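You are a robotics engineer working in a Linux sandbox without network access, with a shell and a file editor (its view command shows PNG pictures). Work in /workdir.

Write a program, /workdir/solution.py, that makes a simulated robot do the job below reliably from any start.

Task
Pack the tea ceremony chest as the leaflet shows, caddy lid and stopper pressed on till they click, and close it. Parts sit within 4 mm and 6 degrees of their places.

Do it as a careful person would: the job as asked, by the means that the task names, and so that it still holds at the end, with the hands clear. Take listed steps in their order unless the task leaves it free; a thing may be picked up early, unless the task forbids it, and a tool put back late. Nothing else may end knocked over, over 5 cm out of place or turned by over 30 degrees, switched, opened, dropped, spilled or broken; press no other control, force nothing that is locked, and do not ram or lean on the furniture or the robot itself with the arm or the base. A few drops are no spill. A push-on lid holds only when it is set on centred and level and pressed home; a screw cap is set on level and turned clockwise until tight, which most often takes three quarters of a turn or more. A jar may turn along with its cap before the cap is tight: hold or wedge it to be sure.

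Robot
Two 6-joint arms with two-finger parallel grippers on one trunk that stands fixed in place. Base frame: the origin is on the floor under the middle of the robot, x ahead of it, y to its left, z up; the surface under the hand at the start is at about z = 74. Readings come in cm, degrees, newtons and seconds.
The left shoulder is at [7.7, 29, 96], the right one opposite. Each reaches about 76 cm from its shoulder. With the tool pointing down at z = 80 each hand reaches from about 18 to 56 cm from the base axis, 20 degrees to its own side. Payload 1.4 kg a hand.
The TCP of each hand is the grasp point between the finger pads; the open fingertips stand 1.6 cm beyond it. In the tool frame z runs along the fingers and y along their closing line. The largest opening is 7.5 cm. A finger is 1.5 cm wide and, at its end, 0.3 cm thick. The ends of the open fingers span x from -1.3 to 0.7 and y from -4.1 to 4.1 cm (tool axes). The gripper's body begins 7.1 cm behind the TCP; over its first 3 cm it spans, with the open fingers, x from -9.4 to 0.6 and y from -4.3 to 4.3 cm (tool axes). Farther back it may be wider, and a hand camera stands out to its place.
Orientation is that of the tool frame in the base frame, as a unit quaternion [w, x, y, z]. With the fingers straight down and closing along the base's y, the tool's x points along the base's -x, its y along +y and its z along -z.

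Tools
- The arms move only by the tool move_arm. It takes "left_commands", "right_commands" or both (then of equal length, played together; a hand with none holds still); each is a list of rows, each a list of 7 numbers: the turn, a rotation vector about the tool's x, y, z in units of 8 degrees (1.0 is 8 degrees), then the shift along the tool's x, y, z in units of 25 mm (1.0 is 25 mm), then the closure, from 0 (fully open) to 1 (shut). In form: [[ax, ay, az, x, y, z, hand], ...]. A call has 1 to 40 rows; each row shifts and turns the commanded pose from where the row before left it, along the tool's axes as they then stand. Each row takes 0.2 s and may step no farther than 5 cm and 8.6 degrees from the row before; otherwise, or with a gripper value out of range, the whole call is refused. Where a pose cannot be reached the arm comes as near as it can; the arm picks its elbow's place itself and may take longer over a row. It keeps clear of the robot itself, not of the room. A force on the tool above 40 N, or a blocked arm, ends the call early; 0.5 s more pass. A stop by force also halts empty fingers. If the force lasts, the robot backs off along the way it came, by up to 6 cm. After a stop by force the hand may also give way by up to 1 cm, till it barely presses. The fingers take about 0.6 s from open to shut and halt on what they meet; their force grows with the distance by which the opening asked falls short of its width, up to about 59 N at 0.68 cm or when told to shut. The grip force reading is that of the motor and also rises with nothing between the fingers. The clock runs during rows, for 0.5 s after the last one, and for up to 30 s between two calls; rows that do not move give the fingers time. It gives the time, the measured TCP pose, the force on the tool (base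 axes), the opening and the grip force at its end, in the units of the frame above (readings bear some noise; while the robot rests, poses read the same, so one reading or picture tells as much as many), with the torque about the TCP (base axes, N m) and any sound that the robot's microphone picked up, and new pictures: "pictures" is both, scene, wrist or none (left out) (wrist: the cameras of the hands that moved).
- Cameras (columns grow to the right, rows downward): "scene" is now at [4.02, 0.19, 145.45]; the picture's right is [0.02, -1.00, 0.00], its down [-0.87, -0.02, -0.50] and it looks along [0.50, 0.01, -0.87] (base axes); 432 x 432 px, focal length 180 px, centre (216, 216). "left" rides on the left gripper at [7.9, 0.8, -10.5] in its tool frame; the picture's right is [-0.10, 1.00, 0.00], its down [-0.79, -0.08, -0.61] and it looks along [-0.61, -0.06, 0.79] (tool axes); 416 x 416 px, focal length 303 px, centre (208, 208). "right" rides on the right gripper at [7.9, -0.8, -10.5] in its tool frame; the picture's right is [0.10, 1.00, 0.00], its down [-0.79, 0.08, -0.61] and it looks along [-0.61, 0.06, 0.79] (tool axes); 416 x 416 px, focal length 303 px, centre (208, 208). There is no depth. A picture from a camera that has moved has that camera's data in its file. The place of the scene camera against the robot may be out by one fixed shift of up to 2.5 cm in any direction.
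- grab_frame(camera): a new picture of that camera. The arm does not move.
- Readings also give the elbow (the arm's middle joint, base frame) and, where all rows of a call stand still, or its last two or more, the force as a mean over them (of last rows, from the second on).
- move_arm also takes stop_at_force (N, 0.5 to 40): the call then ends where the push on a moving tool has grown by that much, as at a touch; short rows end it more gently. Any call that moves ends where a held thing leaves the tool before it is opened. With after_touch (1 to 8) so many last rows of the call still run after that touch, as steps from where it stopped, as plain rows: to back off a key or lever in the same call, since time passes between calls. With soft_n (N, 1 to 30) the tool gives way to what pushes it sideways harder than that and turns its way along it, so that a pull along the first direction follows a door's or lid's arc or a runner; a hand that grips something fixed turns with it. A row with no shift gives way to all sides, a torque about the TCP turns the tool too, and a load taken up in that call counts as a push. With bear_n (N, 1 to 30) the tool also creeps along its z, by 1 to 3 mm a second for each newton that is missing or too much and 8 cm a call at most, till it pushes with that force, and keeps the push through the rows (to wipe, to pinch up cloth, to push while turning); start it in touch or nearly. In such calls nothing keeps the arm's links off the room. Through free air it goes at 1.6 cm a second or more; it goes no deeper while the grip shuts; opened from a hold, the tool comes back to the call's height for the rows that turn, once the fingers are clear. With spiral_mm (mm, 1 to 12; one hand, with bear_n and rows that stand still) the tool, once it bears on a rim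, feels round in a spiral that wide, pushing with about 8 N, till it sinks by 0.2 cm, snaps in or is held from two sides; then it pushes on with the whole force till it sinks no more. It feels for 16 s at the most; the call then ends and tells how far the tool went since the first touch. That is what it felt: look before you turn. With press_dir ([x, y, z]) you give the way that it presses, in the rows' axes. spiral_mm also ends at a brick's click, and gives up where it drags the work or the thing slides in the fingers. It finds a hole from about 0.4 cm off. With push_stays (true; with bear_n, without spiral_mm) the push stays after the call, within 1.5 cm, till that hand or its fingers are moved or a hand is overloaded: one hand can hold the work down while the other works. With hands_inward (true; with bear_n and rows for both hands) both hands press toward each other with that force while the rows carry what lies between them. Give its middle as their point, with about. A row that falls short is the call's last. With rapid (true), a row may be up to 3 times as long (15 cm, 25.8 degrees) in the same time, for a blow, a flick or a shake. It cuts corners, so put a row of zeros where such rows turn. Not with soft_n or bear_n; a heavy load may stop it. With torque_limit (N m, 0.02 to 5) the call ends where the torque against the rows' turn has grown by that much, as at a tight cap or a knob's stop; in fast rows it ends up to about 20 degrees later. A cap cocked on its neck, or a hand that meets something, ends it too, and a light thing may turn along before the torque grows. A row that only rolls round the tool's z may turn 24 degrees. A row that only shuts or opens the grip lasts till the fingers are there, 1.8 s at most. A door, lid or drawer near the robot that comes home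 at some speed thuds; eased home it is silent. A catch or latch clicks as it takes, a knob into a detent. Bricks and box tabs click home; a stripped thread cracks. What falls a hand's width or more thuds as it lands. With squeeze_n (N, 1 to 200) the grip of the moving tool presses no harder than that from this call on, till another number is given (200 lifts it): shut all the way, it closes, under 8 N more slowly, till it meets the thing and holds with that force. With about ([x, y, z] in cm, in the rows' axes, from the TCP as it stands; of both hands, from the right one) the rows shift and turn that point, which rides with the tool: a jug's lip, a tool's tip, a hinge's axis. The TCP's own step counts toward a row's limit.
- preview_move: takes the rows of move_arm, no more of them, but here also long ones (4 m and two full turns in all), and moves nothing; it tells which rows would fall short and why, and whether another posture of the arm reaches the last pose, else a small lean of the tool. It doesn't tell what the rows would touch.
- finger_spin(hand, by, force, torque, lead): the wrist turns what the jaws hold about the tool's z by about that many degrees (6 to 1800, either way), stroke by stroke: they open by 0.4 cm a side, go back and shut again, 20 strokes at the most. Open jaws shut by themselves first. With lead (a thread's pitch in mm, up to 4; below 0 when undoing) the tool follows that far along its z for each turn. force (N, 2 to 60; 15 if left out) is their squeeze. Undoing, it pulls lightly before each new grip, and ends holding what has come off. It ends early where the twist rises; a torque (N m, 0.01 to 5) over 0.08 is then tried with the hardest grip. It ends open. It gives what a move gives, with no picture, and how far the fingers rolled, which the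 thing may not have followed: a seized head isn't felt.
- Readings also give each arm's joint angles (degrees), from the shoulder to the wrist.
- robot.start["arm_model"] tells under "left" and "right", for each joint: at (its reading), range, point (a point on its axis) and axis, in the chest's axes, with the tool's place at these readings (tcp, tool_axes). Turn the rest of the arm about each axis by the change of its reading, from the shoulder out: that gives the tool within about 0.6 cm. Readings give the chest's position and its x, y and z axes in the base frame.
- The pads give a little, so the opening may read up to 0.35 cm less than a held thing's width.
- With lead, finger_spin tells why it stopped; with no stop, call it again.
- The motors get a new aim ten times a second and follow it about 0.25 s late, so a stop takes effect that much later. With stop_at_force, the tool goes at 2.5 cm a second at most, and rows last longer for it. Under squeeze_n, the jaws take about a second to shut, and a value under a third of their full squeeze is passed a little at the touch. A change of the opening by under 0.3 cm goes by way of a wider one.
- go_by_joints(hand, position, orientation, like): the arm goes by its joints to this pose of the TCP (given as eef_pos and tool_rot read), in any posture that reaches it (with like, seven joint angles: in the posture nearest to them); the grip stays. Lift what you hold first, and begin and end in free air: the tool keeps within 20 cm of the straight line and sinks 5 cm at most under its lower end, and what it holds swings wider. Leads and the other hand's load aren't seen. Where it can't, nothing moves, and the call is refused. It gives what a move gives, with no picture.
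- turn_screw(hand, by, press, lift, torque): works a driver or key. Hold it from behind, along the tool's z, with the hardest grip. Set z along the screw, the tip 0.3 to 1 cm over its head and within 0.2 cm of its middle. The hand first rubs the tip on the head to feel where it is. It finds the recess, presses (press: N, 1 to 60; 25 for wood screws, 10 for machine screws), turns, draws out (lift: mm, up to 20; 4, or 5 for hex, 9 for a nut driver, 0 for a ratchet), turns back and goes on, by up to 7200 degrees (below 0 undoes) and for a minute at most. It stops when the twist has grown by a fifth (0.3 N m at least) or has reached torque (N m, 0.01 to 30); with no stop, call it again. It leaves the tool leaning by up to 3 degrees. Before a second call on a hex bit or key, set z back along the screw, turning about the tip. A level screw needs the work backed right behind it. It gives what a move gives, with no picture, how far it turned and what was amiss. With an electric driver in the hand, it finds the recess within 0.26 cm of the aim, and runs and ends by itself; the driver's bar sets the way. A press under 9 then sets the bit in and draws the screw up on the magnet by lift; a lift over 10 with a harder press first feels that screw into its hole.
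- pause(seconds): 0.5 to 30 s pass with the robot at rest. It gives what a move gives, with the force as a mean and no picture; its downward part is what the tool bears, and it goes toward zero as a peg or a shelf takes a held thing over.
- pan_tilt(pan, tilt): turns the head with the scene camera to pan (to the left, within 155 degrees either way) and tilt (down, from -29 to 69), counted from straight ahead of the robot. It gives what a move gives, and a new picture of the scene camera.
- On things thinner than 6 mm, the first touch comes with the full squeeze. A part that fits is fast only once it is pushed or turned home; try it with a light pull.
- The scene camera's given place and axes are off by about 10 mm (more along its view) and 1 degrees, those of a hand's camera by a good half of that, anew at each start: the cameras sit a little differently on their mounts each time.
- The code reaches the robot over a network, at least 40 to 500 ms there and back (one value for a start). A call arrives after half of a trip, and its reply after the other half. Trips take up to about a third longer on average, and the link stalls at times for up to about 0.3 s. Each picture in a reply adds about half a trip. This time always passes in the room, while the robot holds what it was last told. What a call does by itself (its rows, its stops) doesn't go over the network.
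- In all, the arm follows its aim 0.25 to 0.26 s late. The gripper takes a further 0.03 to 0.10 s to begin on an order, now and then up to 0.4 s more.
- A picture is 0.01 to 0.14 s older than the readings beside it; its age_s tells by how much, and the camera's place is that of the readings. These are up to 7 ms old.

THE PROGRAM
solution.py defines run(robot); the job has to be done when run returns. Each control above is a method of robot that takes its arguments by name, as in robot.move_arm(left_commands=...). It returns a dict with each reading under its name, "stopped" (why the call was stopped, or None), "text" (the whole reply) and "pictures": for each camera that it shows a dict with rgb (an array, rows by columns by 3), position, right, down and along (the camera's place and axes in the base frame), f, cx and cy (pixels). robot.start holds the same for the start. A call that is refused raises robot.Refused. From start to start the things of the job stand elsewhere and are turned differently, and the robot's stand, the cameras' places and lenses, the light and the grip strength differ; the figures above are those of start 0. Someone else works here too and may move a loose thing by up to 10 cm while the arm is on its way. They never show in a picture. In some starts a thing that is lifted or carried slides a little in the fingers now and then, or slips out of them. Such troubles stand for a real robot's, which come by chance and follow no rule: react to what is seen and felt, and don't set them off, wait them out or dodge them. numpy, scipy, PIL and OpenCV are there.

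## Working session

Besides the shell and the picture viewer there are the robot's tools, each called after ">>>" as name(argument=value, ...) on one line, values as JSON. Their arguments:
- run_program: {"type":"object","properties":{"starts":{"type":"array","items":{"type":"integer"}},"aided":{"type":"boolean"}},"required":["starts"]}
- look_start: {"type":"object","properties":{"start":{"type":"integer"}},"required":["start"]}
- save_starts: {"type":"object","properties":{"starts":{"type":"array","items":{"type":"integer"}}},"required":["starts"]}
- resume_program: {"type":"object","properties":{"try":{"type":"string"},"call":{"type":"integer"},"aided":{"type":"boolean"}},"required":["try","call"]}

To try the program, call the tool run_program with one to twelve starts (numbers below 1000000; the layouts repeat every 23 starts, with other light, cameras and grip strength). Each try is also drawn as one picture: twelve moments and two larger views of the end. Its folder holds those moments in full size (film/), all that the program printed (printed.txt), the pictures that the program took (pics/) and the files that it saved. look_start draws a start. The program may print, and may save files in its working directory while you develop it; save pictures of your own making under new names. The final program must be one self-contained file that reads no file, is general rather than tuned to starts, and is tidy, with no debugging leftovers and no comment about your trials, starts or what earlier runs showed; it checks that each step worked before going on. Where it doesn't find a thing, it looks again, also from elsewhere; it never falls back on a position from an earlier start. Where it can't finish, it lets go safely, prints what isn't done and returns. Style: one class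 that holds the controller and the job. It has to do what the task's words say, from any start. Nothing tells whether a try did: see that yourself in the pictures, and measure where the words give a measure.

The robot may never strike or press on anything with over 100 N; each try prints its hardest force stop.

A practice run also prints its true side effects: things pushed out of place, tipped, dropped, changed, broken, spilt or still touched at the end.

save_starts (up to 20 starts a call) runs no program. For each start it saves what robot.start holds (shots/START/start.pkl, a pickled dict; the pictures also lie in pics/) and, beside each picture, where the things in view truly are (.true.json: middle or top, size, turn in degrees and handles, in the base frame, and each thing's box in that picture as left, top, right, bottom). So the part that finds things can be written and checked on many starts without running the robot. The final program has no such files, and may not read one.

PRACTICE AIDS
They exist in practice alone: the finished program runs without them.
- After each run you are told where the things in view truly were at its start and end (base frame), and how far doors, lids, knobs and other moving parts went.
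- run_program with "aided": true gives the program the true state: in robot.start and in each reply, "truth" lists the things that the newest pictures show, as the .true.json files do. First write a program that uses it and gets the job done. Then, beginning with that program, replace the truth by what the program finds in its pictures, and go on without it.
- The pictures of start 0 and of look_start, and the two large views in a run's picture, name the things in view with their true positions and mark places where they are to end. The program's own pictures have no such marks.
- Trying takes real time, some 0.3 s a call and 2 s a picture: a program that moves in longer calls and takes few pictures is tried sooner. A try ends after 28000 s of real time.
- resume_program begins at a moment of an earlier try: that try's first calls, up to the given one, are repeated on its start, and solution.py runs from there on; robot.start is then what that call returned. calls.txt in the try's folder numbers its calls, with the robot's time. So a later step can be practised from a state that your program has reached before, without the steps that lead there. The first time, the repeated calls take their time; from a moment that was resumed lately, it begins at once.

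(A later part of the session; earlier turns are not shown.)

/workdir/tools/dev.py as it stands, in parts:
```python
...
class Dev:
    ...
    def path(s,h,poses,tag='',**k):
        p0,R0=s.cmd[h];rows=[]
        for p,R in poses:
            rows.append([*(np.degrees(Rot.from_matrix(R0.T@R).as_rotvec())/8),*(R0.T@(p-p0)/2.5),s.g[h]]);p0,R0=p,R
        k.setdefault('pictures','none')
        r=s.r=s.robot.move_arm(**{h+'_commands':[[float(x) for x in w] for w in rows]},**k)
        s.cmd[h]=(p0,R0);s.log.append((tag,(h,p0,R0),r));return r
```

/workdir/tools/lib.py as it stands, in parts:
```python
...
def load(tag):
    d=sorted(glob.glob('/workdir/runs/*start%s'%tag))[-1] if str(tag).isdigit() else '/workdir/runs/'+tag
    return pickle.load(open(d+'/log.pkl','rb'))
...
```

```bash
cd /workdir && for s in 11 13 19; do echo "=== $s"; grep -v ODD runs/017_start$s/notes.txt | grep -v -e "cand" -e "clear_away" -e "see chest" -e '^ ' | cut -c1-175 | sed -n '1,400p' | awk '/== tube pack/{f=1} f' | head -95; done | cut -c1-160 | grep -v "see .* True .*[0-9] $" | head -190
```

```text
=== 11
61 175s == tube pack
61 175s  pick tube right h3.7 p-10 last at [ 31.15 -26.49  75.  ] t0 TRUE [31.5, -26.8, 77.5] 0
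67 185s     settle 1 [0.03 0.03 0.01]
68 186s   picked tube True w 3.89
74 204s     see tube True l52/10 r54/136 - r56/137 - r15/138 bel [ 0.18 -0.25  9.73] t0.6 TRUE [ 0.2  -0.3   9.88] t3
77 206s     see tube True l49/10 r54/136 - r55/137 - r23/140 bel [ 0.02 -0.35  8.67] t0.8 TRUE [ 0.1  -0.4   8.78] t3
85 212s     settle 8 [-0.08 -0.34  7.78]
87 212s     see tube True l38/11 r55/138 - r56/136 - r33/138 bel [-0.02 -0.35  8.63] t1.1 TRUE [ 0.   -0.4   8.78] t3
95 219s     settle 8 [-0.13 -0.36  7.73]
97 219s     see tube True l34/11 r55/138 - r54/137 - r12/142 bel [-0.07 -0.35  8.58] t1.2 TRUE [ 0.   -0.4   8.68] t3
105 226s     settle 8 [-0.16 -0.39  7.69]
107 226s     see tube True l38/11 r54/137 - r53/137 - r46/139 bel [-0.09 -0.36  8.54] t1.4 TRUE [-0.1  -0.4   8.68] t3
108 227s   @lowered tool [-0.09 -0.31  8.53] F [0.9, 0.0, 0.1] bel [-0.09 -0.35  8.53] t1.4 TRUE [-0.1  -0.4   8.68] t3
109 228s   @deeper tool [-0.1  -0.31  8.52] F [-0.4, -0.4, 1.1] bel [-0.1  -0.35  8.52] t1.4 TRUE [-0.1  -0.4   8.68] t3
110 229s   @spiral tool [-0.1  -0.31  8.52] F [-0.1, -0.6, 1.4] bel [-0.1  -0.34  8.52] t1.4 TRUE [-0.1  -0.4   8.68] t3
115 232s     see tube False l12/21 r20/160 - r22/158 bel [-0.12 -0.33  8.5 ] t1.4 TRUE [-2.8   4.4  -0.02] t90
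115 232s    ERR sits the tube is not where it was set down
134 291s  searched tube 19 [39.39 -4.76 77.81] TRUE [40.4, -2.6, 77.6]
134 291s  pick tube right h3.7 p95 stage at [39.39 -4.76 77.81] t92 TRUE [40.4, -2.6, 77.6] 90
137 309s     see tube True r53/81 r56/80 r60/77 bel [-2.74  4.4   2.01] t89.4 TRUE [-2.8   4.4  -0.02] t90
139 312s     see tube True r60/108 r62/109 r62/107 bel [-2.76  4.54  1.76] t87.6 TRUE [-2.8   4.4  -0.02] t90
144 318s     settle 4 [ 0.08  0.01 -0.04]
145 320s   picked tube True w 3.89
147 322s     see tube True r79/94 bel [-3.07  4.2  11.2 ] t91.8 TRUE [-3.1   4.2   8.88] t91
153 336s   @lowered tool [-0.15  0.03 -0.01] F [-1.7, -0.4, 4.3] 
156 340s  pick tube right h3.7 p55 stage at [ 33.49 -22.14  77.2 ] t92 TRUE [32.9, -24.9, 77.0] 90
161 350s     settle 0 [-0.04  0.09 -0.  ]
162 352s   picked tube True w 3.92
169 365s   @lowered tool [-0.12 -0.1   0.03] F [-1.4, -0.3, 3.9] 
172 368s  pick tube left h3.7 p50 last at [ 33.05 -24.76  75.05] t1 TRUE [33.5, -25.0, 77.5] 0
180 385s     settle 2 [0.02 0.04 0.05]
181 387s   picked tube True w 3.92
187 396s     see tube True r81/23 l80/139 bel [ 0.04 -0.    9.13] t0.4 TRUE [-0.1   0.1   9.08] t1
190 399s     see tube True r68/34 l70/139 bel [-0.05 -0.04  1.25] t0.3 TRUE [-0.1   0.    1.18] t1
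198 409s     settle 8 [-0.07 -0.04 -0.1 ]
200 409s     see tube True r58/34 l61/99 r58/35 l70/99 r61/35 l71/100 bel [-0.22  0.22  0.71] t1.0 TRUE [-0.2   0.    0.68] t1
207 418s     settle 7 [-0.03 -0.01  0.12]
209 418s     see tube True r63/28 l70/138 bel [ 0.12 -0.25  0.96] t1.0 TRUE [ 0.1  -0.2   0.88] t1
217 427s     settle 8 [ 0.04 -0.02 -0.09]
219 427s     see tube True r54/34 l69/99 bel [ 0.06 -0.07  0.77] t0.5 TRUE [0.   0.   0.68] t1
220 429s   @lowered tool [ 0.33 -0.19  0.65] F [0.0, 0.0, 2.1] bel [ 0.35 -0.21  0.66] t0.9 TRUE [ 0.3  -0.2   0.68] t1
221 430s   @deeper tool [ 0.58 -0.44  0.62] F [0.6, 0.5, 2.9] bel [ 0.63 -0.49  0.64] t2.3 TRUE [ 0.6  -0.4   0.58] t2
222 437s   @spiral tool [ 0.46 -0.2   0.66] F [-3.4, 2.3, 1.7] bel [ 0.49 -0.23  0.67] t1.4 TRUE [ 0.5  -0.1   0.68] t1
227 441s     see tube True l17/144 r43/78 l53/139 r66/79 l47/133 r66/80 bel [-0.05 -0.02 -0.08] t2.5 TRUE [ 0.   -0.1  -0.02] t0
227 441s  SITS tube True bel [-0.05 -0.02 -0.08] t2.5 TRUE [ 0.   -0.1  -0.02] t0
227 441s == bowl pack
227 441s  pick bowl right h4.7 p15 last at [ 49.74 -17.09  74.99] t1 TRUE [50.1, -17.5, 77.8] 0
233 454s     settle 0 [ 0.05 -0.02  0.02]
234 456s   picked bowl True w 0.55
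240 465s     see bowl True l58/148 r55/291 l58/148 r55/289 l59/148 r56/292 bel [ 0.16 -0.9   8.87] t1.9 TRUE [ 0.2  -0.9   8.68] t2
243 468s     see bowl True l61/145 r56/291 l62/145 r58/290 l60/146 r60/292 bel [-0.05 -0.42  0.84] t0.8 TRUE [-0.1  -0.5   0.78] t1
246 472s     settle 3 [-0.1   0.07  0.13]
248 472s     see bowl True l56/148 r57/291 l57/147 r59/291 l58/148 r60/293 bel [-0.12  0.05  0.94] t0.5 TRUE [-0.2   0.    0.98] t1
256 482s     settle 8 [-0.14 -0.07 -0.11]
258 482s     see bowl True l55/145 r58/292 l57/145 r59/291 l57/146 r60/293 bel [-0.13 -0.08  0.73] t0.2 TRUE [-0.2  -0.1   0.68] t1
266 492s     settle 8 [-0.1  -0.04 -0.22]
268 492s     see bowl True l54/145 r57/292 l55/144 r59/291 l54/139 r59/292 bel [-0.14 -0.07  0.55] t0.3 TRUE [-0.2  -0.1   0.58] t1
269 494s   @lowered tool [-0.07  0.04 -0.18] F [-4.8, -3.2, -0.9] bel [-0.1   0.04 -0.16] t0.3 TRUE [-0.1   0.   -0.02] t1
274 498s     see bowl True l51/155 r66/309 l50/154 r65/309 l48/155 r65/307 bel [-0.07 -0.03 -0.14] t0.5 TRUE [-0.1   0.   -0.02] t0
274 498s  SITS bowl True bel [-0.07 -0.03 -0.14] t0.5 TRUE [-0.1   0.   -0.02] t0
274 498s == holder pack
274 498s  pick holder left h3.3 p5 last at [37.65 24.78 75.01] t0 TRUE [38.2, 24.3, 77.0] 0
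283 509s     settle 4 [ 0.12 -0.03  0.07]
284 511s   picked holder True w 2.52
291 528s     see holder True r77/18 l68/87 bel [0.15 0.25 9.37] t0.6 TRUE [0.1  0.2  9.38] t1
294 529s     see holder True r86/17 l68/87 bel [-0.07  0.16  8.48] t0.7 TRUE [-0.1   0.1   8.48] t1
302 536s     settle 8 [-0.09  0.15  7.59]
304 536s     see holder True r81/18 l68/87 bel [-0.06  0.13  8.44] t0.7 TRUE [-0.1   0.1   8.48] t1
312 542s     settle 8 [-0.11  0.14  7.59]
314 542s     see holder True r84/17 l67/87 bel [-0.08  0.13  8.43] t0.7 TRUE [-0.1   0.1   8.48] t1
322 549s     settle 8 [-0.13  0.14  7.56]
324 549s     see holder True r78/18 l66/87 bel [-0.1   0.12  8.41] t0.7 TRUE [-0.1   0.1   8.38] t1
325 550s   @lowered tool [-0.09  0.1   8.41] F [1.2, -0.9, 0.9] bel [-0.1   0.12  8.41] t0.7 TRUE [-0.1   0.1   8.38] t1
326 551s   @deeper tool [-0.09  0.1   8.41] F [1.6, -1.7, 0.0] bel [-0.11  0.12  8.41] t0.7 TRUE [-0.1   0.1   8.38] t1
327 552s   @spiral tool [-0.1   0.11  8.41] F [1.9, -1.0, -0.2] bel [-0.11  0.13  8.41] t0.7 TRUE [-0.1   0.1   8.38] t1
332 555s     see holder False l16/106 r8/55 l28/105 r7/54 bel [-0.11  0.13  8.41] t0.7 TRUE [ 0.   -0.1  -0.02] t0
=== 13
46 142s == tube pack
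46 142s  pick tube right h3.7 p45 last at [ 62.   -36.18  74.54] t17 TRUE [63.2, -36.3, 76.9] 17
55 158s     settle 4 [-0.15 -0.05 -0.21]
56 160s   picked tube True w 3.90
59 168s    NOWATCH left
61 168s     see tube True - r76/135 bel [ 0.22 -0.01  9.85] t0.8 TRUE [0.3  0.   9.88] t1
64 172s     see tube True - r64/135 - r64/135 - r67/134 bel [0.02 0.   1.56] t0.9 TRUE [0.1  0.   1.48] t1
69 179s     settle 5 [-0.08  0.1  -0.04]
71 179s     see tube True - r68/135 bel [-0.02  0.11  0.79] t1.5 TRUE [0.1  0.1  0.78] t0
79 190s     settle 8 [-0.01 -0.01  0.05]
81 190s     see tube True - r63/135 - r64/135 - r65/136 bel [ 0.02 -0.03  0.89] t0.9 TRUE [ 0.1  -0.1   0.88] t1
82 192s   @lowered tool [ 0.02 -0.02  0.36] F [-0.5, 0.3, 2.8] bel [ 0.02 -0.01  0.36] t0.1 TRUE [ 0.2  -0.1   0.38] t1
83 194s   @deeper tool [ 0.01 -0.07 -0.11] F [0.9, 1.5, 3.1] bel [-0.01 -0.08 -0.11] t0.5 TRUE [ 0.1  -0.   -0.02] t1
88 198s     see tube True - r60/128 - r60/129 - r61/131 bel [ 0.02 -0.15 -0.08] t0.5 TRUE [ 0.1  -0.1  -0.02] t0
88 198s  SITS tube True bel [ 0.02 -0.15 -0.08] t0.5 TRUE [ 0.1  -0.1  -0.02] t0
88 198s == bowl pack
88 198s  pick bowl right h4.7 p15 last at [ 50.68 -17.74  75.  ] t0 TRUE [51.3, -17.5, 77.8] 0
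96 212s     settle 3 [-0.05 -0.06 -0.02]
97 214s   picked bowl True w 0.44
103 227s     see bowl True l63/182 r64/278 bel [ 0.29 -0.84  9.13] t1.8 TRUE [ 0.3  -0.8   8.98] t2
106 230s     see bowl True l66/160 r67/277 bel [ 0.01 -0.54  1.15] t0.7 TRUE [ 0.   -0.6   1.08] t1
114 242s     settle 8 [-0.28  0.1  -0.12]
116 242s     see bowl True l63/152 r67/277 bel [-0.26  0.06  0.72] t1.4 TRUE [-0.2   0.1   0.58] t1
117 244s     settle 1 [-0.04  0.03 -0.22]
119 244s     see bowl True l62/152 r67/277 bel [-0.01 -0.    0.64] t0.8 TRUE [0.   0.   0.68] t1
120 246s   @lowered tool [ 0.12 -0.14  0.29] F [-1.4, -2.0, 0.8] bel [ 0.13 -0.12  0.3 ] t0.2 TRUE [0.1  0.   0.38] t1
121 247s   @deeper tool [ 0.12 -0.06 -0.15] F [3.4, 1.6, 4.0] bel [ 0.14 -0.05 -0.15] t0.1 TRUE [ 0.1   0.   -0.12] t1
126 252s     see bowl True l60/159 r68/299 bel [ 0.06 -0.06 -0.13] t0.3 TRUE [ 0.1   0.   -0.02] t0
126 252s  SITS bowl True bel [ 0.06 -0.06 -0.13] t0.3 TRUE [ 0.1   0.   -0.02] t0
126 252s == holder pack
126 252s  pick holder left h3.3 p5 last at [39.16 26.91 75.  ] t0 TRUE [39.6, 27.0, 77.0] 0
132 262s     settle 1 [0.03 0.07 0.01]
133 263s   picked holder True w 2.48
140 281s     see holder True r94/18 l66/106 bel [0.13 0.22 9.34] t0.5 TRUE [0.2  0.2  9.38] t0
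143 283s     see holder True r95/18 l66/106 bel [0.13 0.2  9.34] t0.6 TRUE [0.2  0.2  9.38] t0
151 291s     settle 8 [0.11 0.15 8.47]
153 291s     see holder True r93/18 l67/106 bel [0.11 0.16 9.31] t0.6 TRUE [0.2  0.2  9.38] t0
161 299s     settle 8 [0.08 0.11 8.43]
163 299s     see holder True r93/19 l68/106 bel [0.09 0.13 9.28] t0.6 TRUE [0.1  0.2  9.28] t0
171 308s     settle 8 [0.06 0.09 8.41]
173 308s     see holder True r92/18 l69/106 bel [0.08 0.11 9.26] t0.6 TRUE [0.1  0.2  9.28] t0
174 309s   @lowered tool [0.05 0.13 9.26] F [-1.0, 2.8, -1.2] bel [0.08 0.11 9.26] t0.6 TRUE [0.1  0.1  9.28] t0
175 310s   @deeper tool [0.04 0.13 9.25] F [-1.7, 1.3, 0.0] bel [0.08 0.11 9.25] t0.6 TRUE [0.1  0.1  9.28] t0
176 311s   @spiral tool [0.04 0.13 9.25] F [-1.5, 0.8, 0.0] bel [0.08 0.11 9.25] t0.6 TRUE [0.1  0.1  9.28] t0
181 315s     see holder False l26/120 r9/55 l25/120 r14/57 bel [0.08 0.11 9.25] t0.6 TRUE [ 0.1   0.   -0.02] t0
181 315s    ERR sits the holder is not where it was set down
187 329s    NOWATCH right
190 338s    NOWATCH right
194 349s  searched holder 13 [35.03 -2.72 75.58] TRUE [35.7, -2.6, 77.6]
194 349s  pick holder right h3.3 p0 last at [35.03 -2.72 75.58] t0 TRUE [35.7, -2.6, 77.6] 0
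197 355s     see holder True r87/53 bel [ 0.04 -0.05 -0.01] t0.2 TRUE [ 0.1   0.   -0.02] t0
199 357s     see holder True r89/58 bel [ 0.05 -0.06 -0.  ] t0.3 TRUE [ 0.1   0.   -0.02] t0
204 362s     settle 4 [ 8.84 -6.69  9.42]
206 365s    ERR pick the fingers missed the holder
207 365s    REFUSED go_by_joints it found no way there; nothing moved
208 365s    REFUSED go_by_joints it found no way there; nothing moved
208 365s    ERR persist the holder could not be brought to its place
208 365s Traceback (most recent call last):
RuntimeError: the holder could not be brought to its place

=== 19
57 154s == tube pack
57 154s  pick tube right h3.7 p-10 last at [ 33.42 -38.33  74.  ] t0 TRUE [34.7, -38.2, 76.5] 0
63 164s     settle 1 [ 0.01 -0.04  0.05]
64 166s   picked tube True w 3.88
71 184s     see tube True - r70/153 bel [ 0.1  -0.05  9.97] t0.3 TRUE [-0.   -0.    9.78] t0
74 185s     see tube True - r70/153 bel [ 0.09 -0.05  9.97] t0.3 TRUE [-0.   -0.    9.78] t0
82 192s     settle 8 [ 0.09 -0.09  9.07]
84 192s     see tube True - r70/153 bel [ 0.07 -0.06  9.93] t0.3 TRUE [-0.   -0.    9.78] t0
92 198s     settle 8 [ 0.07 -0.07  9.02]
94 198s     see tube True - r70/153 bel [ 0.04 -0.04  9.87] t0.2 TRUE [-0.   -0.    9.68] t0
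102 205s     settle 8 [ 0.03 -0.11  8.99]
104 205s     see tube True - r70/153 bel [ 0.01 -0.07  9.84] t0.2 TRUE [-0.1  -0.    9.68] t0
105 206s   @lowered tool [ 0.01 -0.08  9.83] F [-1.0, -0.3, 0.0] bel [ 0.01 -0.07  9.83] t0.2 TRUE [-0.1  -0.    9.68] t0
106 207s   @deeper tool [ 0.01 -0.08  9.83] F [-0.4, -0.6, 0.0] bel [ 0.01 -0.07  9.83] t0.2 TRUE [-0.1  -0.    9.68] t0
107 208s   @spiral tool [ 0.01 -0.08  9.82] F [0.6, 0.1, -0.1] bel [ 0.01 -0.07  9.82] t0.2 TRUE [-0.1  -0.    9.68] t0
112 212s     see tube False - r19/173 - r21/166 bel [ 0.   -0.07  9.82] t0.2 TRUE [-0.1  -0.   -0.02] t0
112 212s    ERR sits the tube is not where it was set down
137 292s  searched tube 25 [43.8  -6.59 75.62] TRUE [44.9, -6.4, 78.1]
137 292s  pick tube left h3.7 p50 last at [43.8  -6.59 75.62] t1 TRUE [44.9, -6.4, 78.1] 0
141 305s     see tube True l66/72 l67/71 l68/70 bel [-0.07 -0.23 -0.19] t0.4 TRUE [-0.1  -0.   -0.02] t0
143 307s     see tube True l54/146 l59/143 l58/144 bel [-0.1  -0.25 -0.17] t0.3 TRUE [-0.1  -0.   -0.02] t0
147 312s     settle 3 [-0.01 -0.   -0.06]
148 314s   picked tube True w 3.88
150 316s     see tube True l79/140 bel [-0.56 -0.01  8.87] t0.4 TRUE [-0.3   0.1   8.68] t1
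154 322s     see tube True r90/22 l84/141 bel [0.29 0.24 9.51] t0.6 TRUE [0.3  0.1  9.38] t1
157 324s     see tube True r65/25 l69/101 bel [ 0.14 -0.01  3.37] t0.4 TRUE [-0.    0.1   3.28] t1
165 331s     settle 8 [ 0.06 -0.01  2.47]
167 331s     see tube True r64/25 l74/140 bel [ 0.1  -0.03  3.29] t0.4 TRUE [-0.    0.1   3.18] t2
175 338s     settle 8 [ 0.05 -0.01  2.37]
177 338s     see tube True r61/25 l69/101 bel [ 0.06 -0.03  3.21] t0.4 TRUE [-0.1   0.1   3.08] t2
178 339s   @lowered tool [ 0.06 -0.04  3.2 ] F [0.5, -0.6, 0.5] bel [ 0.05 -0.03  3.2 ] t0.4 TRUE [-0.1   0.1   3.08] t2
179 340s   @deeper tool [ 0.06 -0.04  3.19] F [-0.3, 0.0, 1.1] bel [ 0.05 -0.03  3.19] t0.5 TRUE [-0.1   0.1   3.08] t2
180 340s   @spiral tool [ 0.05 -0.03  3.18] F [0.1, -0.1, 1.4] bel [ 0.04 -0.02  3.18] t0.5 TRUE [-0.1   0.1   3.08] t2
185 344s     see tube False l13/172 r28/60 l16/185 r27/60 bel [ 0.02 -0.03  3.17] t0.5 TRUE [-0.1  -0.   -0.02] t0
185 344s    ERR sits the tube is not where it was set down
186 344s    REFUSED go_by_joints it found no way there; nothing moved
187 344s    REFUSED go_by_joints it found no way there; nothing moved
187 344s    ERR persist the tube could not be brought to its place
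187 344s Traceback (most recent call last):
RuntimeError: the tube could not be brought to its place
```

```bash
cd /workdir && cat tools/lib.py | head -50; cat > tools/meet.py <<'E'
import sys,pickle,glob; sys.path.insert(0,'/workdir')
from solution import *
for f in sorted(glob.glob('runs/017_*/log.pkl')):
    log=pickle.load(open(f,'rb'))
    for i,(n,k,r) in enumerate(log):
        for key in r:
            if 'out of reach' in key or key=='refused' or (key=='stopped' and r[key]): print(f[5:16],i,n,key[:60],str(r[key])[:260])
E
python tools/meet.py
```

```text
import sys,glob,pickle,time,os
sys.path.insert(0,'/workdir/tools')
os.environ['OMP_NUM_THREADS']='1';os.environ['OPENBLAS_NUM_THREADS']='1'
_s=''.join(open(f).read() for f in sorted(glob.glob('/workdir/src/[a-y]_*.py')));open('/workdir/tmp/all.py','w').write(_s);exec(compile(_s,'/workdir/tmp/all.py','exec'));cv2.setNumThreads(1)
np.set_printoptions(precision=2,suppress=True,linewidth=170)
A=np.array
def overlay(view,traces,s=2,crop=None):
    im=cv2.resize(view.rgb.clip(0,255).astype(np.uint8),None,fx=s,fy=s,interpolation=cv2.INTER_CUBIC)[:,:,::-1].copy()
    for t in traces:
        for u,o in zip(t.pixels,t.outline):
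            x,y=np.round((u+.5)*s-.5).astype(int);im[y:y+1+(s>1.5),x:x+1+(s>1.5)]=(255,0,255) if o else (255,255,0)
    return im
def montage(ims,c,f='/workdir/tmp/m.png'):
    H=max(i.shape[0] for i in ims);W=max(i.shape[1] for i in ims);c=min(c,len(ims));m=np.zeros((H*-(-len(ims)//c),W*c,3),np.uint8)
    for k,i in enumerate(ims): m[k//c*H:k//c*H+i.shape[0],k%c*W:k%c*W+i.shape[1]]=i
    cv2.imwrite(f,m)
def qpose(r,h):
    from scipy.spatial.transform import Rotation as Rot
    w,x,y,z=r[h+'_tool_rot'];return pose(r[h+'_eef_pos'],Rot.from_quat([x,y,z,w]).as_rotvec())
def rawview(pic,T):
    cl=np.pad(np.ones(np.array(pic['rgb'].shape[:2])-6,np.float32),3)
    return Record(rgb=cv2.GaussianBlur(pic['rgb'].astype(np.float32),(0,0),.6),pose=T,focal=pic['f'],centre=A([pic['cx'],pic['cy']])-.5,clear=cl,gains=np.ones(3))

SH={'tea chest':'chest','matcha bowl':'bowl','purple pad':'pad','red caddy':'caddy','black tube':'tube','bamboo whisk':'whisk','blue sweets jar':'jar','pink holder':'holder','linen roll':'linen','upper tier':'tier','scoop case':'case','folded hand fan':'fan','chest lid':'lid','caddy lid':'cap','straw stopper':'stopper','green work board':'board'}
def load(tag):
    d=sorted(glob.glob('/workdir/runs/*start%s'%tag))[-1] if str(tag).isdigit() else '/workdir/runs/'+tag
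    return pickle.load(open(d+'/log.pkl','rb'))
def first_truth(l):
    T={}
    for n,k,r in l[::-1]:
        for t in r.get('truth') or []:
            if t['name'] in SH: T[SH[t['name']]]=t
    return T
def tpose(n,t):
    z=t['foot_top_z'][0];return yawed((t['yaw']+90)*DEG*(not PARTS[n].round),[*t['centre'][:2],z])
017_start0/ 191 move_arm left hand out of reach, approached as far as the arm can row 4 (row 4: the arm would meet the other arm; short by 2.1 cm and 7.0 degrees)
017_start0/ 193 move_arm right hand out of reach, approached as far as the arm can row 1 (row 1: the arm would meet the other arm; short by 1.0 cm and 2.0 degrees)
017_start0/ 195 go_by_joints refused it found no way there; nothing moved
017_start0/ 196 go_by_joints refused it found no way there; nothing moved
017_start0/ 197 go_by_joints refused it found no way there; nothing moved
017_start11 75 move_arm right hand out of reach, approached as far as the arm can row 2 (row 2: the arm would meet the other arm; short by 1.3 cm and 0.0 degrees)
017_start11 78 move_arm right hand out of reach, approached as far as the arm can row 1 (row 1: the arm would meet the other arm; short by 3.1 cm and 1.0 degrees)
017_start11 79 move_arm right hand out of reach, approached as far as the arm can row 1 (row 1: the arm would meet the other arm; short by 3.1 cm and 1.0 degrees)
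017_start11 80 move_arm right hand out of reach, approached as far as the arm can row 1 (row 1: the arm would meet the other arm; short by 3.2 cm and 1.0 degrees)
017_start11 81 move_arm right hand out of reach, approached as far as the arm can row 1 (row 1: the arm would meet the other arm; short by 3.0 cm and 1.0 degrees)
017_start11 82 move_arm right hand out of reach, approached as far as the arm can row 1 (row 1: the arm would meet the other arm; short by 3.2 cm and 1.0 degrees)
017_start11 83 move_arm right hand out of reach, approached as far as the arm can row 1 (row 1: the arm would meet the other arm; short by 3.1 cm and 1.0 degrees)
017_start11 84 move_arm right hand out of reach, approached as far as the arm can row 1 (row 1: the arm would meet the other arm; short by 3.0 cm and 1.0 degrees)
017_start11 85 move_arm right hand out of reach, approached as far as the arm can row 1 (row 1: the arm would meet the other arm; short by 3.1 cm and 1.0 degrees)
017_start11 88 move_arm right hand out of reach, approached as far as the arm can row 1 (row 1: the arm would meet the other arm; short by 2.9 cm and 0.0 degrees)
017_start11 89 move_arm right hand out of reach, approached as far as the arm can row 1 (row 1: the arm would meet the other arm; short by 3.0 cm and 0.0 degrees)
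017_start11 90 move_arm right hand out of reach, approached as far as the arm can row 1 (row 1: the arm would meet the other arm; short by 3.1 cm and 0.0 degrees)
017_start11 91 move_arm right hand out of reach, approached as far as the arm can row 1 (row 1: the arm would meet the other arm; short by 3.2 cm and 0.0 degrees)
017_start11 92 move_arm right hand out of reach, approached as far as the arm can row 1 (row 1: the arm would meet the other arm; short by 3.0 cm and 0.0 degrees)
017_start11 93 move_arm right hand out of reach, approached as far as the arm can row 1 (row 1: the arm would meet the other arm; short by 3.2 cm and 0.0 degrees)
017_start11 94 move_arm right hand out of reach, approached as far as the arm can row 1 (row 1: the arm would meet the other arm; short by 3.0 cm and 0.0 degrees)
017_start11 95 move_arm right hand out of reach, approached as far as the arm can row 1 (row 1: the arm would meet the other arm; short by 3.1 cm and 0.0 degrees)
017_start11 98 move_arm right hand out of reach, approached as far as the arm can row 1 (row 1: the arm would meet the other arm; short by 3.1 cm and 0.0 degrees)
017_start11 99 move_arm right hand out of reach, approached as far as the arm can row 1 (row 1: the arm would meet the other arm; short by 3.0 cm and 0.0 degrees)
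017_start11 100 move_arm right hand out of reach, approached as far as the arm can row 1 (row 1: the arm would meet the other arm; short by 3.0 cm and 0.0 degrees)
017_start11 101 move_arm right hand out of reach, approached as far as the arm can row 1 (row 1: the arm would meet the other arm; short by 3.3 cm and 0.0 degrees)
017_start11 102 move_arm right hand out of reach, approached as far as the arm can row 1 (row 1: the arm would meet the other arm; short by 2.9 cm and 0.0 degrees)
017_start11 103 move_arm right hand out of reach, approached as far as the arm can row 1 (row 1: the arm would meet the other arm; short by 3.0 cm and 0.0 degrees)
017_start11 104 move_arm right hand out of reach, approached as far as the arm can row 1 (row 1: the arm would meet the other arm; short by 3.0 cm and 0.0 degrees)
017_start11 105 move_arm right hand out of reach, approached as far as the arm can row 1 (row 1: the arm would meet the other arm; short by 3.0 cm and 0.0 degrees)
017_start11 108 move_arm right hand out of reach, approached as far as the arm can row 1 (row 1: the arm would meet the other arm; short by 1.4 cm and 1.0 degrees)
017_start11 109 move_arm right hand out of reach, approached as far as the arm can row 1 (row 1: the arm would meet the other arm; short by 1.4 cm and 1.0 degrees)
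017_start11 110 move_arm right hand out of reach, approached as far as the arm can row 1 (row 1: the arm would meet the other arm; short by 4.6 cm and 0.0 degrees)
017_start11 292 move_arm left hand out of reach, approached as far as the arm can row 2 (row 2: the arm would meet the other arm; short by 1.8 cm and 1.0 degrees)
017_start11 295 move_arm left hand out of reach, approached as far as the arm can row 1 (row 1: the arm would meet the other arm; short by 2.6 cm and 0.0 degrees)
017_start11 296 move_arm left hand out of reach, approached as far as the arm can row 1 (row 1: the arm would meet the other arm; short by 2.8 cm and 0.0 degrees)
017_start11 297 move_arm left hand out of reach, approached as far as the arm can row 1 (row 1: the arm would meet the other arm; short by 2.7 cm and 0.0 degrees)
017_start11 298 move_arm left hand out of reach, approached as far as the arm can row 1 (row 1: the arm would meet the other arm; short by 2.7 cm and 0.0 degrees)
017_start11 299 move_arm left hand out of reach, approached as far as the arm can row 1 (row 1: the arm would meet the other arm; short by 2.8 cm and 0.0 degrees)
017_start11 300 move_arm left hand out of reach, approached as far as the arm can row 1 (row 1: the arm would meet the other arm; short by 2.6 cm and 0.0 degrees)
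017_start11 301 move_arm left hand out of reach, approached as far as the arm can row 1 (row 1: the arm would meet the other arm; short by 2.7 cm and 0.0 degrees)
017_start11 302 move_arm left hand out of reach, approached as far as the arm can row 1 (row 1: the arm would meet the other arm; short by 2.9 cm and 0.0 degrees)
017_start11 305 move_arm left hand out of reach, approached as far as the arm can row 1 (row 1: the arm would meet the other arm; short by 2.7 cm and 0.0 degrees)
017_start11 306 move_arm left hand out of reach, approached as far as the arm can row 1 (row 1: the arm would meet the other arm; short by 2.7 cm and 1.0 degrees)
017_start11 307 move_arm left hand out of reach, approached as far as the arm can row 1 (row 1: the arm would meet the other arm; short by 2.9 cm and 1.0 degrees)
017_start11 308 move_arm left hand out of reach, approached as far as the arm can row 1 (row 1: the arm would meet the other arm; short by 2.8 cm and 1.0 degrees)
017_start11 309 move_arm left hand out of reach, approached as far as the arm can row 1 (row 1: the arm would meet the other arm; short by 2.6 cm and 1.0 degrees)
017_start11 310 move_arm left hand out of reach, approached as far as the arm can row 1 (row 1: the arm would meet the other arm; short by 2.8 cm and 1.0 degrees)
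017_start11 311 move_arm left hand out of reach, approached as far as the arm can row 1 (row 1: the arm would meet the other arm; short by 2.7 cm and 1.0 degrees)
017_start11 312 move_arm left hand out of reach, approached as far as the arm can row 1 (row 1: the arm would meet the other arm; short by 2.7 cm and 1.0 degrees)
017_start11 315 move_arm left hand out of reach, approached as far as the arm can row 1 (row 1: the arm would meet the other arm; short by 2.7 cm and 1.0 degrees)
017_start11 316 move_arm left hand out of reach, approached as far as the arm can row 1 (row 1: the arm would meet the other arm; short by 2.8 cm and 1.0 degrees)
017_start11 317 move_arm left hand out of reach, approached as far as the arm can row 1 (row 1: the arm would meet the other arm; short by 2.7 cm and 1.0 degrees)
017_start11 318 move_arm left hand out of reach, approached as far as the arm can row 1 (row 1: the arm would meet the other arm; short by 2.7 cm and 1.0 degrees)
017_start11 319 move_arm left hand out of reach, approached as far as the arm can row 1 (row 1: the arm would meet the other arm; short by 2.8 cm and 1.0 degrees)
017_start11 320 move_arm left hand out of reach, approached as far as the arm can row 1 (row 1: the arm would meet the other arm; short by 2.8 cm and 1.0 degrees)
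017_start11 321 move_arm left hand out of reach, approached as far as the arm can row 1 (row 1: the arm would meet the other arm; short by 2.8 cm and 1.0 degrees)
017_start11 322 move_arm left hand out of reach, approached as far as the arm can row 1 (row 1: the arm would meet the other arm; short by 2.6 cm and 1.0 degrees)
017_start11 325 move_arm left hand out of reach, approached as far as the arm can row 1 (row 1: the arm would meet the other arm; short by 1.3 cm and 1.0 degrees)
017_start11 326 move_arm left hand out of reach, approached as far as the arm can row 1 (row 1: the arm would meet the other arm; short by 1.3 cm and 1.0 degrees)
017_start11 327 move_arm left hand out of reach, approached as far as the arm can row 1 (row 1: the arm would meet the other arm; short by 4.5 cm and 0.0 degrees)
017_start11 358 move_arm left hand out of reach, approached as far as the arm can row 1 (row 1: the arm would meet the other arm; short by 0.6 cm and 0.0 degrees)
017_start11 361 move_arm left hand out of reach, approached as far as the arm can row 1 (row 1: the arm would meet the other arm; short by 2.9 cm and 1.0 degrees)
017_start11 362 move_arm left hand out of reach, approached as far as the arm can row 1 (row 1: the arm would meet the other arm; short by 3.0 cm and 0.0 degrees)
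017_start11 363 move_arm left hand out of reach, approached as far as the arm can row 1 (row 1: the arm would meet the other arm; short by 3.0 cm and 0.0 degrees)
017_start11 364 move_arm left hand out of reach, approached as far as the arm can row 1 (row 1: the arm would meet the other arm; short by 3.0 cm and 0.0 degrees)
017_start11 365 move_arm left hand out of reach, approached as far as the arm can row 1 (row 1: the arm would meet the other arm; short by 2.9 cm and 0.0 degrees)
017_start11 366 move_arm left hand out of reach, approached as far as the arm can row 1 (row 1: the arm would meet the other arm; short by 3.0 cm and 0.0 degrees)
017_start11 367 move_arm left hand out of reach, approached as far as the arm can row 1 (row 1: the arm would meet the other arm; short by 3.0 cm and 0.0 degrees)
017_start11 368 move_arm left hand out of reach, approached as far as the arm can row 1 (row 1: the arm would meet the other arm; short by 3.0 cm and 0.0 degrees)
017_start11 371 move_arm left hand out of reach, approached as far as the arm can row 1 (row 1: the arm would meet the other arm; short by 3.1 cm and 0.0 degrees)
017_start11 372 move_arm left hand out of reach, approached as far as the arm can row 1 (row 1: the arm would meet the other arm; short by 3.0 cm and 0.0 degrees)
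017_start11 373 move_arm left hand out of reach, approached as far as the arm can row 1 (row 1: the arm would meet the other arm; short by 2.8 cm and 0.0 degrees)
017_start11 374 move_arm left hand out of reach, approached as far as the arm can row 1 (row 1: the arm would meet the other arm; short by 3.0 cm and 1.0 degrees)
017_start11 375 move_arm left hand out of reach, approached as far as the arm can row 1 (row 1: the arm would meet the other arm; short by 3.0 cm and 1.0 degrees)
017_start11 376 move_arm left hand out of reach, approached as far as the arm can row 1 (row 1: the arm would meet the other arm; short by 2.9 cm and 1.0 degrees)
017_start11 377 move_arm left hand out of reach, approached as far as the arm can row 1 (row 1: the arm would meet the other arm; short by 3.0 cm and 1.0 degrees)
017_start11 378 move_arm left hand out of reach, approached as far as the arm can row 1 (row 1: the arm would meet the other arm; short by 3.0 cm and 1.0 degrees)
017_start11 381 move_arm left hand out of reach, approached as far as the arm can row 1 (row 1: the arm would meet the other arm; short by 2.9 cm and 1.0 degrees)
017_start11 382 move_arm left hand out of reach, approached as far as the arm can row 1 (row 1: the arm would meet the other arm; short by 2.9 cm and 1.0 degrees)
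< truncated lines 116-148 >
... 464 move_arm left hand out of reach, approached as far as the arm can row 1 (row 1: the arm would meet the other arm; short by 3.2 cm and 1.0 degrees)
017_start11 465 move_arm left hand out of reach, approached as far as the arm can row 1 (row 1: the arm would meet the other arm; short by 3.0 cm and 1.0 degrees)
017_start11 468 move_arm left hand out of reach, approached as far as the arm can row 1 (row 1: the arm would meet the other arm; short by 1.5 cm and 1.0 degrees)
017_start11 469 move_arm left hand out of reach, approached as far as the arm can row 1 (row 1: the arm would meet the other arm; short by 1.5 cm and 1.0 degrees)
017_start11 470 move_arm left hand out of reach, approached as far as the arm can row 1 (row 1: the arm would meet the other arm; short by 4.7 cm and 1.0 degrees)
017_start13 141 move_arm left hand out of reach, approached as far as the arm can row 1 (row 1: the arm would meet the other arm; short by 0.9 cm and 0.0 degrees)
017_start13 144 move_arm left hand out of reach, approached as far as the arm can row 1 (row 1: the arm would meet the other arm; short by 3.1 cm and 1.0 degrees)
017_start13 145 move_arm left hand out of reach, approached as far as the arm can row 1 (row 1: the arm would meet the other arm; short by 3.4 cm and 1.0 degrees)
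017_start13 146 move_arm left hand out of reach, approached as far as the arm can row 1 (row 1: the arm would meet the other arm; short by 3.4 cm and 1.0 degrees)
017_start13 147 move_arm left hand out of reach, approached as far as the arm can row 1 (row 1: the arm would meet the other arm; short by 3.4 cm and 1.0 degrees)
017_start13 148 move_arm left hand out of reach, approached as far as the arm can row 1 (row 1: the arm would meet the other arm; short by 3.4 cm and 1.0 degrees)
017_start13 149 move_arm left hand out of reach, approached as far as the arm can row 1 (row 1: the arm would meet the other arm; short by 3.4 cm and 1.0 degrees)
017_start13 150 move_arm left hand out of reach, approached as far as the arm can row 1 (row 1: the arm would meet the other arm; short by 3.3 cm and 1.0 degrees)
017_start13 151 move_arm left hand out of reach, approached as far as the arm can row 1 (row 1: the arm would meet the other arm; short by 3.3 cm and 1.0 degrees)
017_start13 154 move_arm left hand out of reach, approached as far as the arm can row 1 (row 1: the arm would meet the other arm; short by 3.4 cm and 1.0 degrees)
017_start13 155 move_arm left hand out of reach, approached as far as the arm can row 1 (row 1: the arm would meet the other arm; short by 3.4 cm and 1.0 degrees)
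017_start13 156 move_arm left hand out of reach, approached as far as the arm can row 1 (row 1: the arm would meet the other arm; short by 3.4 cm and 1.0 degrees)
017_start13 157 move_arm left hand out of reach, approached as far as the arm can row 1 (row 1: the arm would meet the other arm; short by 3.3 cm and 1.0 degrees)
017_start13 158 move_arm left hand out of reach, approached as far as the arm can row 1 (row 1: the arm would meet the other arm; short by 3.3 cm and 1.0 degrees)
017_start13 159 move_arm left hand out of reach, approached as far as the arm can row 1 (row 1: the arm would meet the other arm; short by 3.4 cm and 1.0 degrees)
017_start13 160 move_arm left hand out of reach, approached as far as the arm can row 1 (row 1: the arm would meet the other arm; short by 3.3 cm and 1.0 degrees)
017_start13 161 move_arm left hand out of reach, approached as far as the arm can row 1 (row 1: the arm would meet the other arm; short by 3.3 cm and 1.0 degrees)
017_start13 164 move_arm left hand out of reach, approached as far as the arm can row 1 (row 1: the arm would meet the other arm; short by 3.4 cm and 1.0 degrees)
017_start13 165 move_arm left hand out of reach, approached as far as the arm can row 1 (row 1: the arm would meet the other arm; short by 3.5 cm and 1.0 degrees)
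017_start13 166 move_arm left hand out of reach, approached as far as the arm can row 1 (row 1: the arm would meet the other arm; short by 3.2 cm and 1.0 degrees)
017_start13 167 move_arm left hand out of reach, approached as far as the arm can row 1 (row 1: the arm would meet the other arm; short by 3.3 cm and 1.0 degrees)
017_start13 168 move_arm left hand out of reach, approached as far as the arm can row 1 (row 1: the arm would meet the other arm; short by 3.4 cm and 1.0 degrees)
017_start13 169 move_arm left hand out of reach, approached as far as the arm can row 1 (row 1: the arm would meet the other arm; short by 3.3 cm and 1.0 degrees)
017_start13 170 move_arm left hand out of reach, approached as far as the arm can row 1 (row 1: the arm would meet the other arm; short by 3.2 cm and 1.0 degrees)
017_start13 171 move_arm left hand out of reach, approached as far as the arm can row 1 (row 1: the arm would meet the other arm; short by 3.2 cm and 1.0 degrees)
017_start13 174 move_arm left hand out of reach, approached as far as the arm can row 1 (row 1: the arm would meet the other arm; short by 1.4 cm and 1.0 degrees)
017_start13 175 move_arm left hand out of reach, approached as far as the arm can row 1 (row 1: the arm would meet the other arm; short by 1.5 cm and 1.0 degrees)
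017_start13 176 move_arm left hand out of reach, approached as far as the arm can row 1 (row 1: the arm would meet the other arm; short by 3.3 cm and 1.0 degrees)
017_start13 195 move_arm left hand out of reach, approached as far as the arm can row 7 (row 7: the arm would meet the other arm; short by 3.8 cm and 6.0 degrees)
017_start13 196 move_arm right hand out of reach, approached as far as the arm can row 1 (row 1: the arm would meet the other arm; short by 0.7 cm and 1.0 degrees)
017_start13 198 move_arm right hand out of reach, approached as far as the arm can row 2 (row 2: the arm would meet the other arm; short by 0.3 cm and 1.0 degrees)
017_start13 200 move_arm right hand out of reach, approached as far as the arm can row 3 (row 3: the arm would meet the other arm; short by 0.3 cm and 3.0 degrees)
017_start13 201 move_arm right hand out of reach, approached as far as the arm can row 1 (row 1: the arm would meet the other arm; short by 1.2 cm and 8.0 degrees)
017_start13 202 move_arm right hand out of reach, approached as far as the arm can row 1 (row 1: the arm would meet the other arm; short by 1.2 cm and 8.0 degrees)
017_start13 203 move_arm right hand out of reach, approached as far as the arm can row 1 (row 1: the arm would meet the other arm; short by 1.2 cm and 8.0 degrees)
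017_start13 204 move_arm right hand out of reach, approached as far as the arm can row 1 (row 1: the arm would meet the other arm; short by 1.1 cm and 8.0 degrees)
017_start13 207 go_by_joints refused it found no way there; nothing moved
017_start13 208 go_by_joints refused it found no way there; nothing moved
017_start19 69 move_arm left hand out of reach, approached as far as the arm can row 19 (row 19: the arm would meet the other arm; short by 1.6 cm and 3.0 degrees)
017_start19 72 move_arm right hand out of reach, approached as far as the arm can row 1 (row 1: the arm would meet the other arm; short by 0.9 cm and 1.0 degrees)
017_start19 75 move_arm right hand out of reach, approached as far as the arm can row 1 (row 1: the arm would meet the other arm; short by 3.6 cm and 1.0 degrees)
017_start19 76 move_arm right hand out of reach, approached as far as the arm can row 1 (row 1: the arm would meet the other arm; short by 3.7 cm and 1.0 degrees)
017_start19 77 move_arm right hand out of reach, approached as far as the arm can row 1 (row 1: the arm would meet the other arm; short by 3.4 cm and 1.0 degrees)
017_start19 78 move_arm right hand out of reach, approached as far as the arm can row 1 (row 1: the arm would meet the other arm; short by 3.5 cm and 1.0 degrees)
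017_start19 79 move_arm right hand out of reach, approached as far as the arm can row 1 (row 1: the arm would meet the other arm; short by 3.6 cm and 1.0 degrees)
017_start19 80 move_arm right hand out of reach, approached as far as the arm can row 1 (row 1: the arm would meet the other arm; short by 3.5 cm and 1.0 degrees)
017_start19 81 move_arm right hand out of reach, approached as far as the arm can row 1 (row 1: the arm would meet the other arm; short by 3.6 cm and 1.0 degrees)
017_start19 82 move_arm right hand out of reach, approached as far as the arm can row 1 (row 1: the arm would meet the other arm; short by 3.6 cm and 1.0 degrees)
017_start19 85 move_arm right hand out of reach, approached as far as the arm can row 1 (row 1: the arm would meet the other arm; short by 3.5 cm and 1.0 degrees)
017_start19 86 move_arm right hand out of reach, approached as far as the arm can row 1 (row 1: the arm would meet the other arm; short by 3.5 cm and 1.0 degrees)
017_start19 87 move_arm right hand out of reach, approached as far as the arm can row 1 (row 1: the arm would meet the other arm; short by 3.4 cm and 1.0 degrees)
017_start19 88 move_arm right hand out of reach, approached as far as the arm can row 1 (row 1: the arm would meet the other arm; short by 3.5 cm and 1.0 degrees)
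017_start19 89 move_arm right hand out of reach, approached as far as the arm can row 1 (row 1: the arm would meet the other arm; short by 3.5 cm and 1.0 degrees)
017_start19 90 move_arm right hand out of reach, approached as far as the arm can row 1 (row 1: the arm would meet the other arm; short by 3.5 cm and 1.0 degrees)
017_start19 91 move_arm right hand out of reach, approached as far as the arm can row 1 (row 1: the arm would meet the other arm; short by 3.6 cm and 1.0 degrees)
017_start19 92 move_arm right hand out of reach, approached as far as the arm can row 1 (row 1: the arm would meet the other arm; short by 3.5 cm and 1.0 degrees)
017_start19 95 move_arm right hand out of reach, approached as far as the arm can row 1 (row 1: the arm would meet the other arm; short by 3.5 cm and 1.0 degrees)
017_start19 96 move_arm right hand out of reach, approached as far as the arm can row 1 (row 1: the arm would meet the other arm; short by 3.5 cm and 1.0 degrees)
017_start19 97 move_arm right hand out of reach, approached as far as the arm can row 1 (row 1: the arm would meet the other arm; short by 3.6 cm and 1.0 degrees)
017_start19 98 move_arm right hand out of reach, approached as far as the arm can row 1 (row 1: the arm would meet the other arm; short by 3.6 cm and 1.0 degrees)
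017_start19 99 move_arm right hand out of reach, approached as far as the arm can row 1 (row 1: the arm would meet the other arm; short by 3.5 cm and 1.0 degrees)
017_start19 100 move_arm right hand out of reach, approached as far as the arm can row 1 (row 1: the arm would meet the other arm; short by 3.5 cm and 1.0 degrees)
017_start19 101 move_arm right hand out of reach, approached as far as the arm can row 1 (row 1: the arm would meet the other arm; short by 3.5 cm and 1.0 degrees)
017_start19 102 move_arm right hand out of reach, approached as far as the arm can row 1 (row 1: the arm would meet the other arm; short by 3.6 cm and 1.0 degrees)
017_start19 105 move_arm right hand out of reach, approached as far as the arm can row 1 (row 1: the arm would meet the other arm; short by 1.3 cm and 1.0 degrees)
017_start19 106 move_arm right hand out of reach, approached as far as the arm can row 1 (row 1: the arm would meet the other arm; short by 1.3 cm and 1.0 degrees)
017_start19 107 move_arm right hand out of reach, approached as far as the arm can row 1 (row 1: the arm would meet the other arm; short by 3.4 cm and 0.0 degrees)
017_start19 155 move_arm left hand out of reach, approached as far as the arm can row 5 (row 5: the arm would meet the other arm; short by 0.8 cm and 0.0 degrees)
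017_start19 158 move_arm left hand out of reach, approached as far as the arm can row 1 (row 1: the arm would meet the other arm; short by 2.7 cm and 1.0 degrees)
017_start19 159 move_arm left hand out of reach, approached as far as the arm can row 1 (row 1: the arm would meet the other arm; short by 2.8 cm and 1.0 degrees)
017_start19 160 move_arm left hand out of reach, approached as far as the arm can row 1 (row 1: the arm would meet the other arm; short by 2.7 cm and 1.0 degrees)
017_start19 161 move_arm left hand out of reach, approached as far as the arm can row 1 (row 1: the arm would meet the other arm; short by 2.7 cm and 1.0 degrees)
017_start19 162 move_arm left hand out of reach, approached as far as the arm can row 1 (row 1: the arm would meet the other arm; short by 2.9 cm and 1.0 degrees)
017_start19 163 move_arm left hand out of reach, approached as far as the arm can row 1 (row 1: the arm would meet the other arm; short by 2.7 cm and 1.0 degrees)
017_start19 164 move_arm left hand out of reach, approached as far as the arm can row 1 (row 1: the arm would meet the other arm; short by 2.6 cm and 1.0 degrees)
017_start19 165 move_arm left hand out of reach, approached as far as the arm can row 1 (row 1: the arm would meet the other arm; short by 2.7 cm and 1.0 degrees)
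017_start19 168 move_arm left hand out of reach, approached as far as the arm can row 1 (row 1: the arm would meet the other arm; short by 2.6 cm and 1.0 degrees)
017_start19 169 move_arm left hand out of reach, approached as far as the arm can row 1 (row 1: the arm would meet the other arm; short by 2.7 cm and 1.0 degrees)
017_start19 170 move_arm left hand out of reach, approached as far as the arm can row 1 (row 1: the arm would meet the other arm; short by 2.7 cm and 1.0 degrees)
017_start19 171 move_arm left hand out of reach, approached as far as the arm can row 1 (row 1: the arm would meet the other arm; short by 2.7 cm and 1.0 degrees)
017_start19 172 move_arm left hand out of reach, approached as far as the arm can row 1 (row 1: the arm would meet the other arm; short by 2.6 cm and 1.0 degrees)
017_start19 173 move_arm left hand out of reach, approached as far as the arm can row 1 (row 1: the arm would meet the other arm; short by 2.6 cm and 1.0 degrees)
017_start19 174 move_arm left hand out of reach, approached as far as the arm can row 1 (row 1: the arm would meet the other arm; short by 2.7 cm and 1.0 degrees)
017_start19 175 move_arm left hand out of reach, approached as far as the arm can row 1 (row 1: the arm would meet the other arm; short by 2.7 cm and 1.0 degrees)
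017_start19 178 move_arm left hand out of reach, approached as far as the arm can row 1 (row 1: the arm would meet the other arm; short by 1.6 cm and 1.0 degrees)
017_start19 179 move_arm left hand out of reach, approached as far as the arm can row 1 (row 1: the arm would meet the other arm; short by 1.6 cm and 1.0 degrees)
017_start19 180 move_arm left hand out of reach, approached as far as the arm can row 1 (row 1: the arm would meet the other arm; short by 4.2 cm and 1.0 degrees)
017_start19 186 go_by_joints refused it found no way there; nothing moved
017_start19 187 go_by_joints refused it found no way there; nothing moved
```

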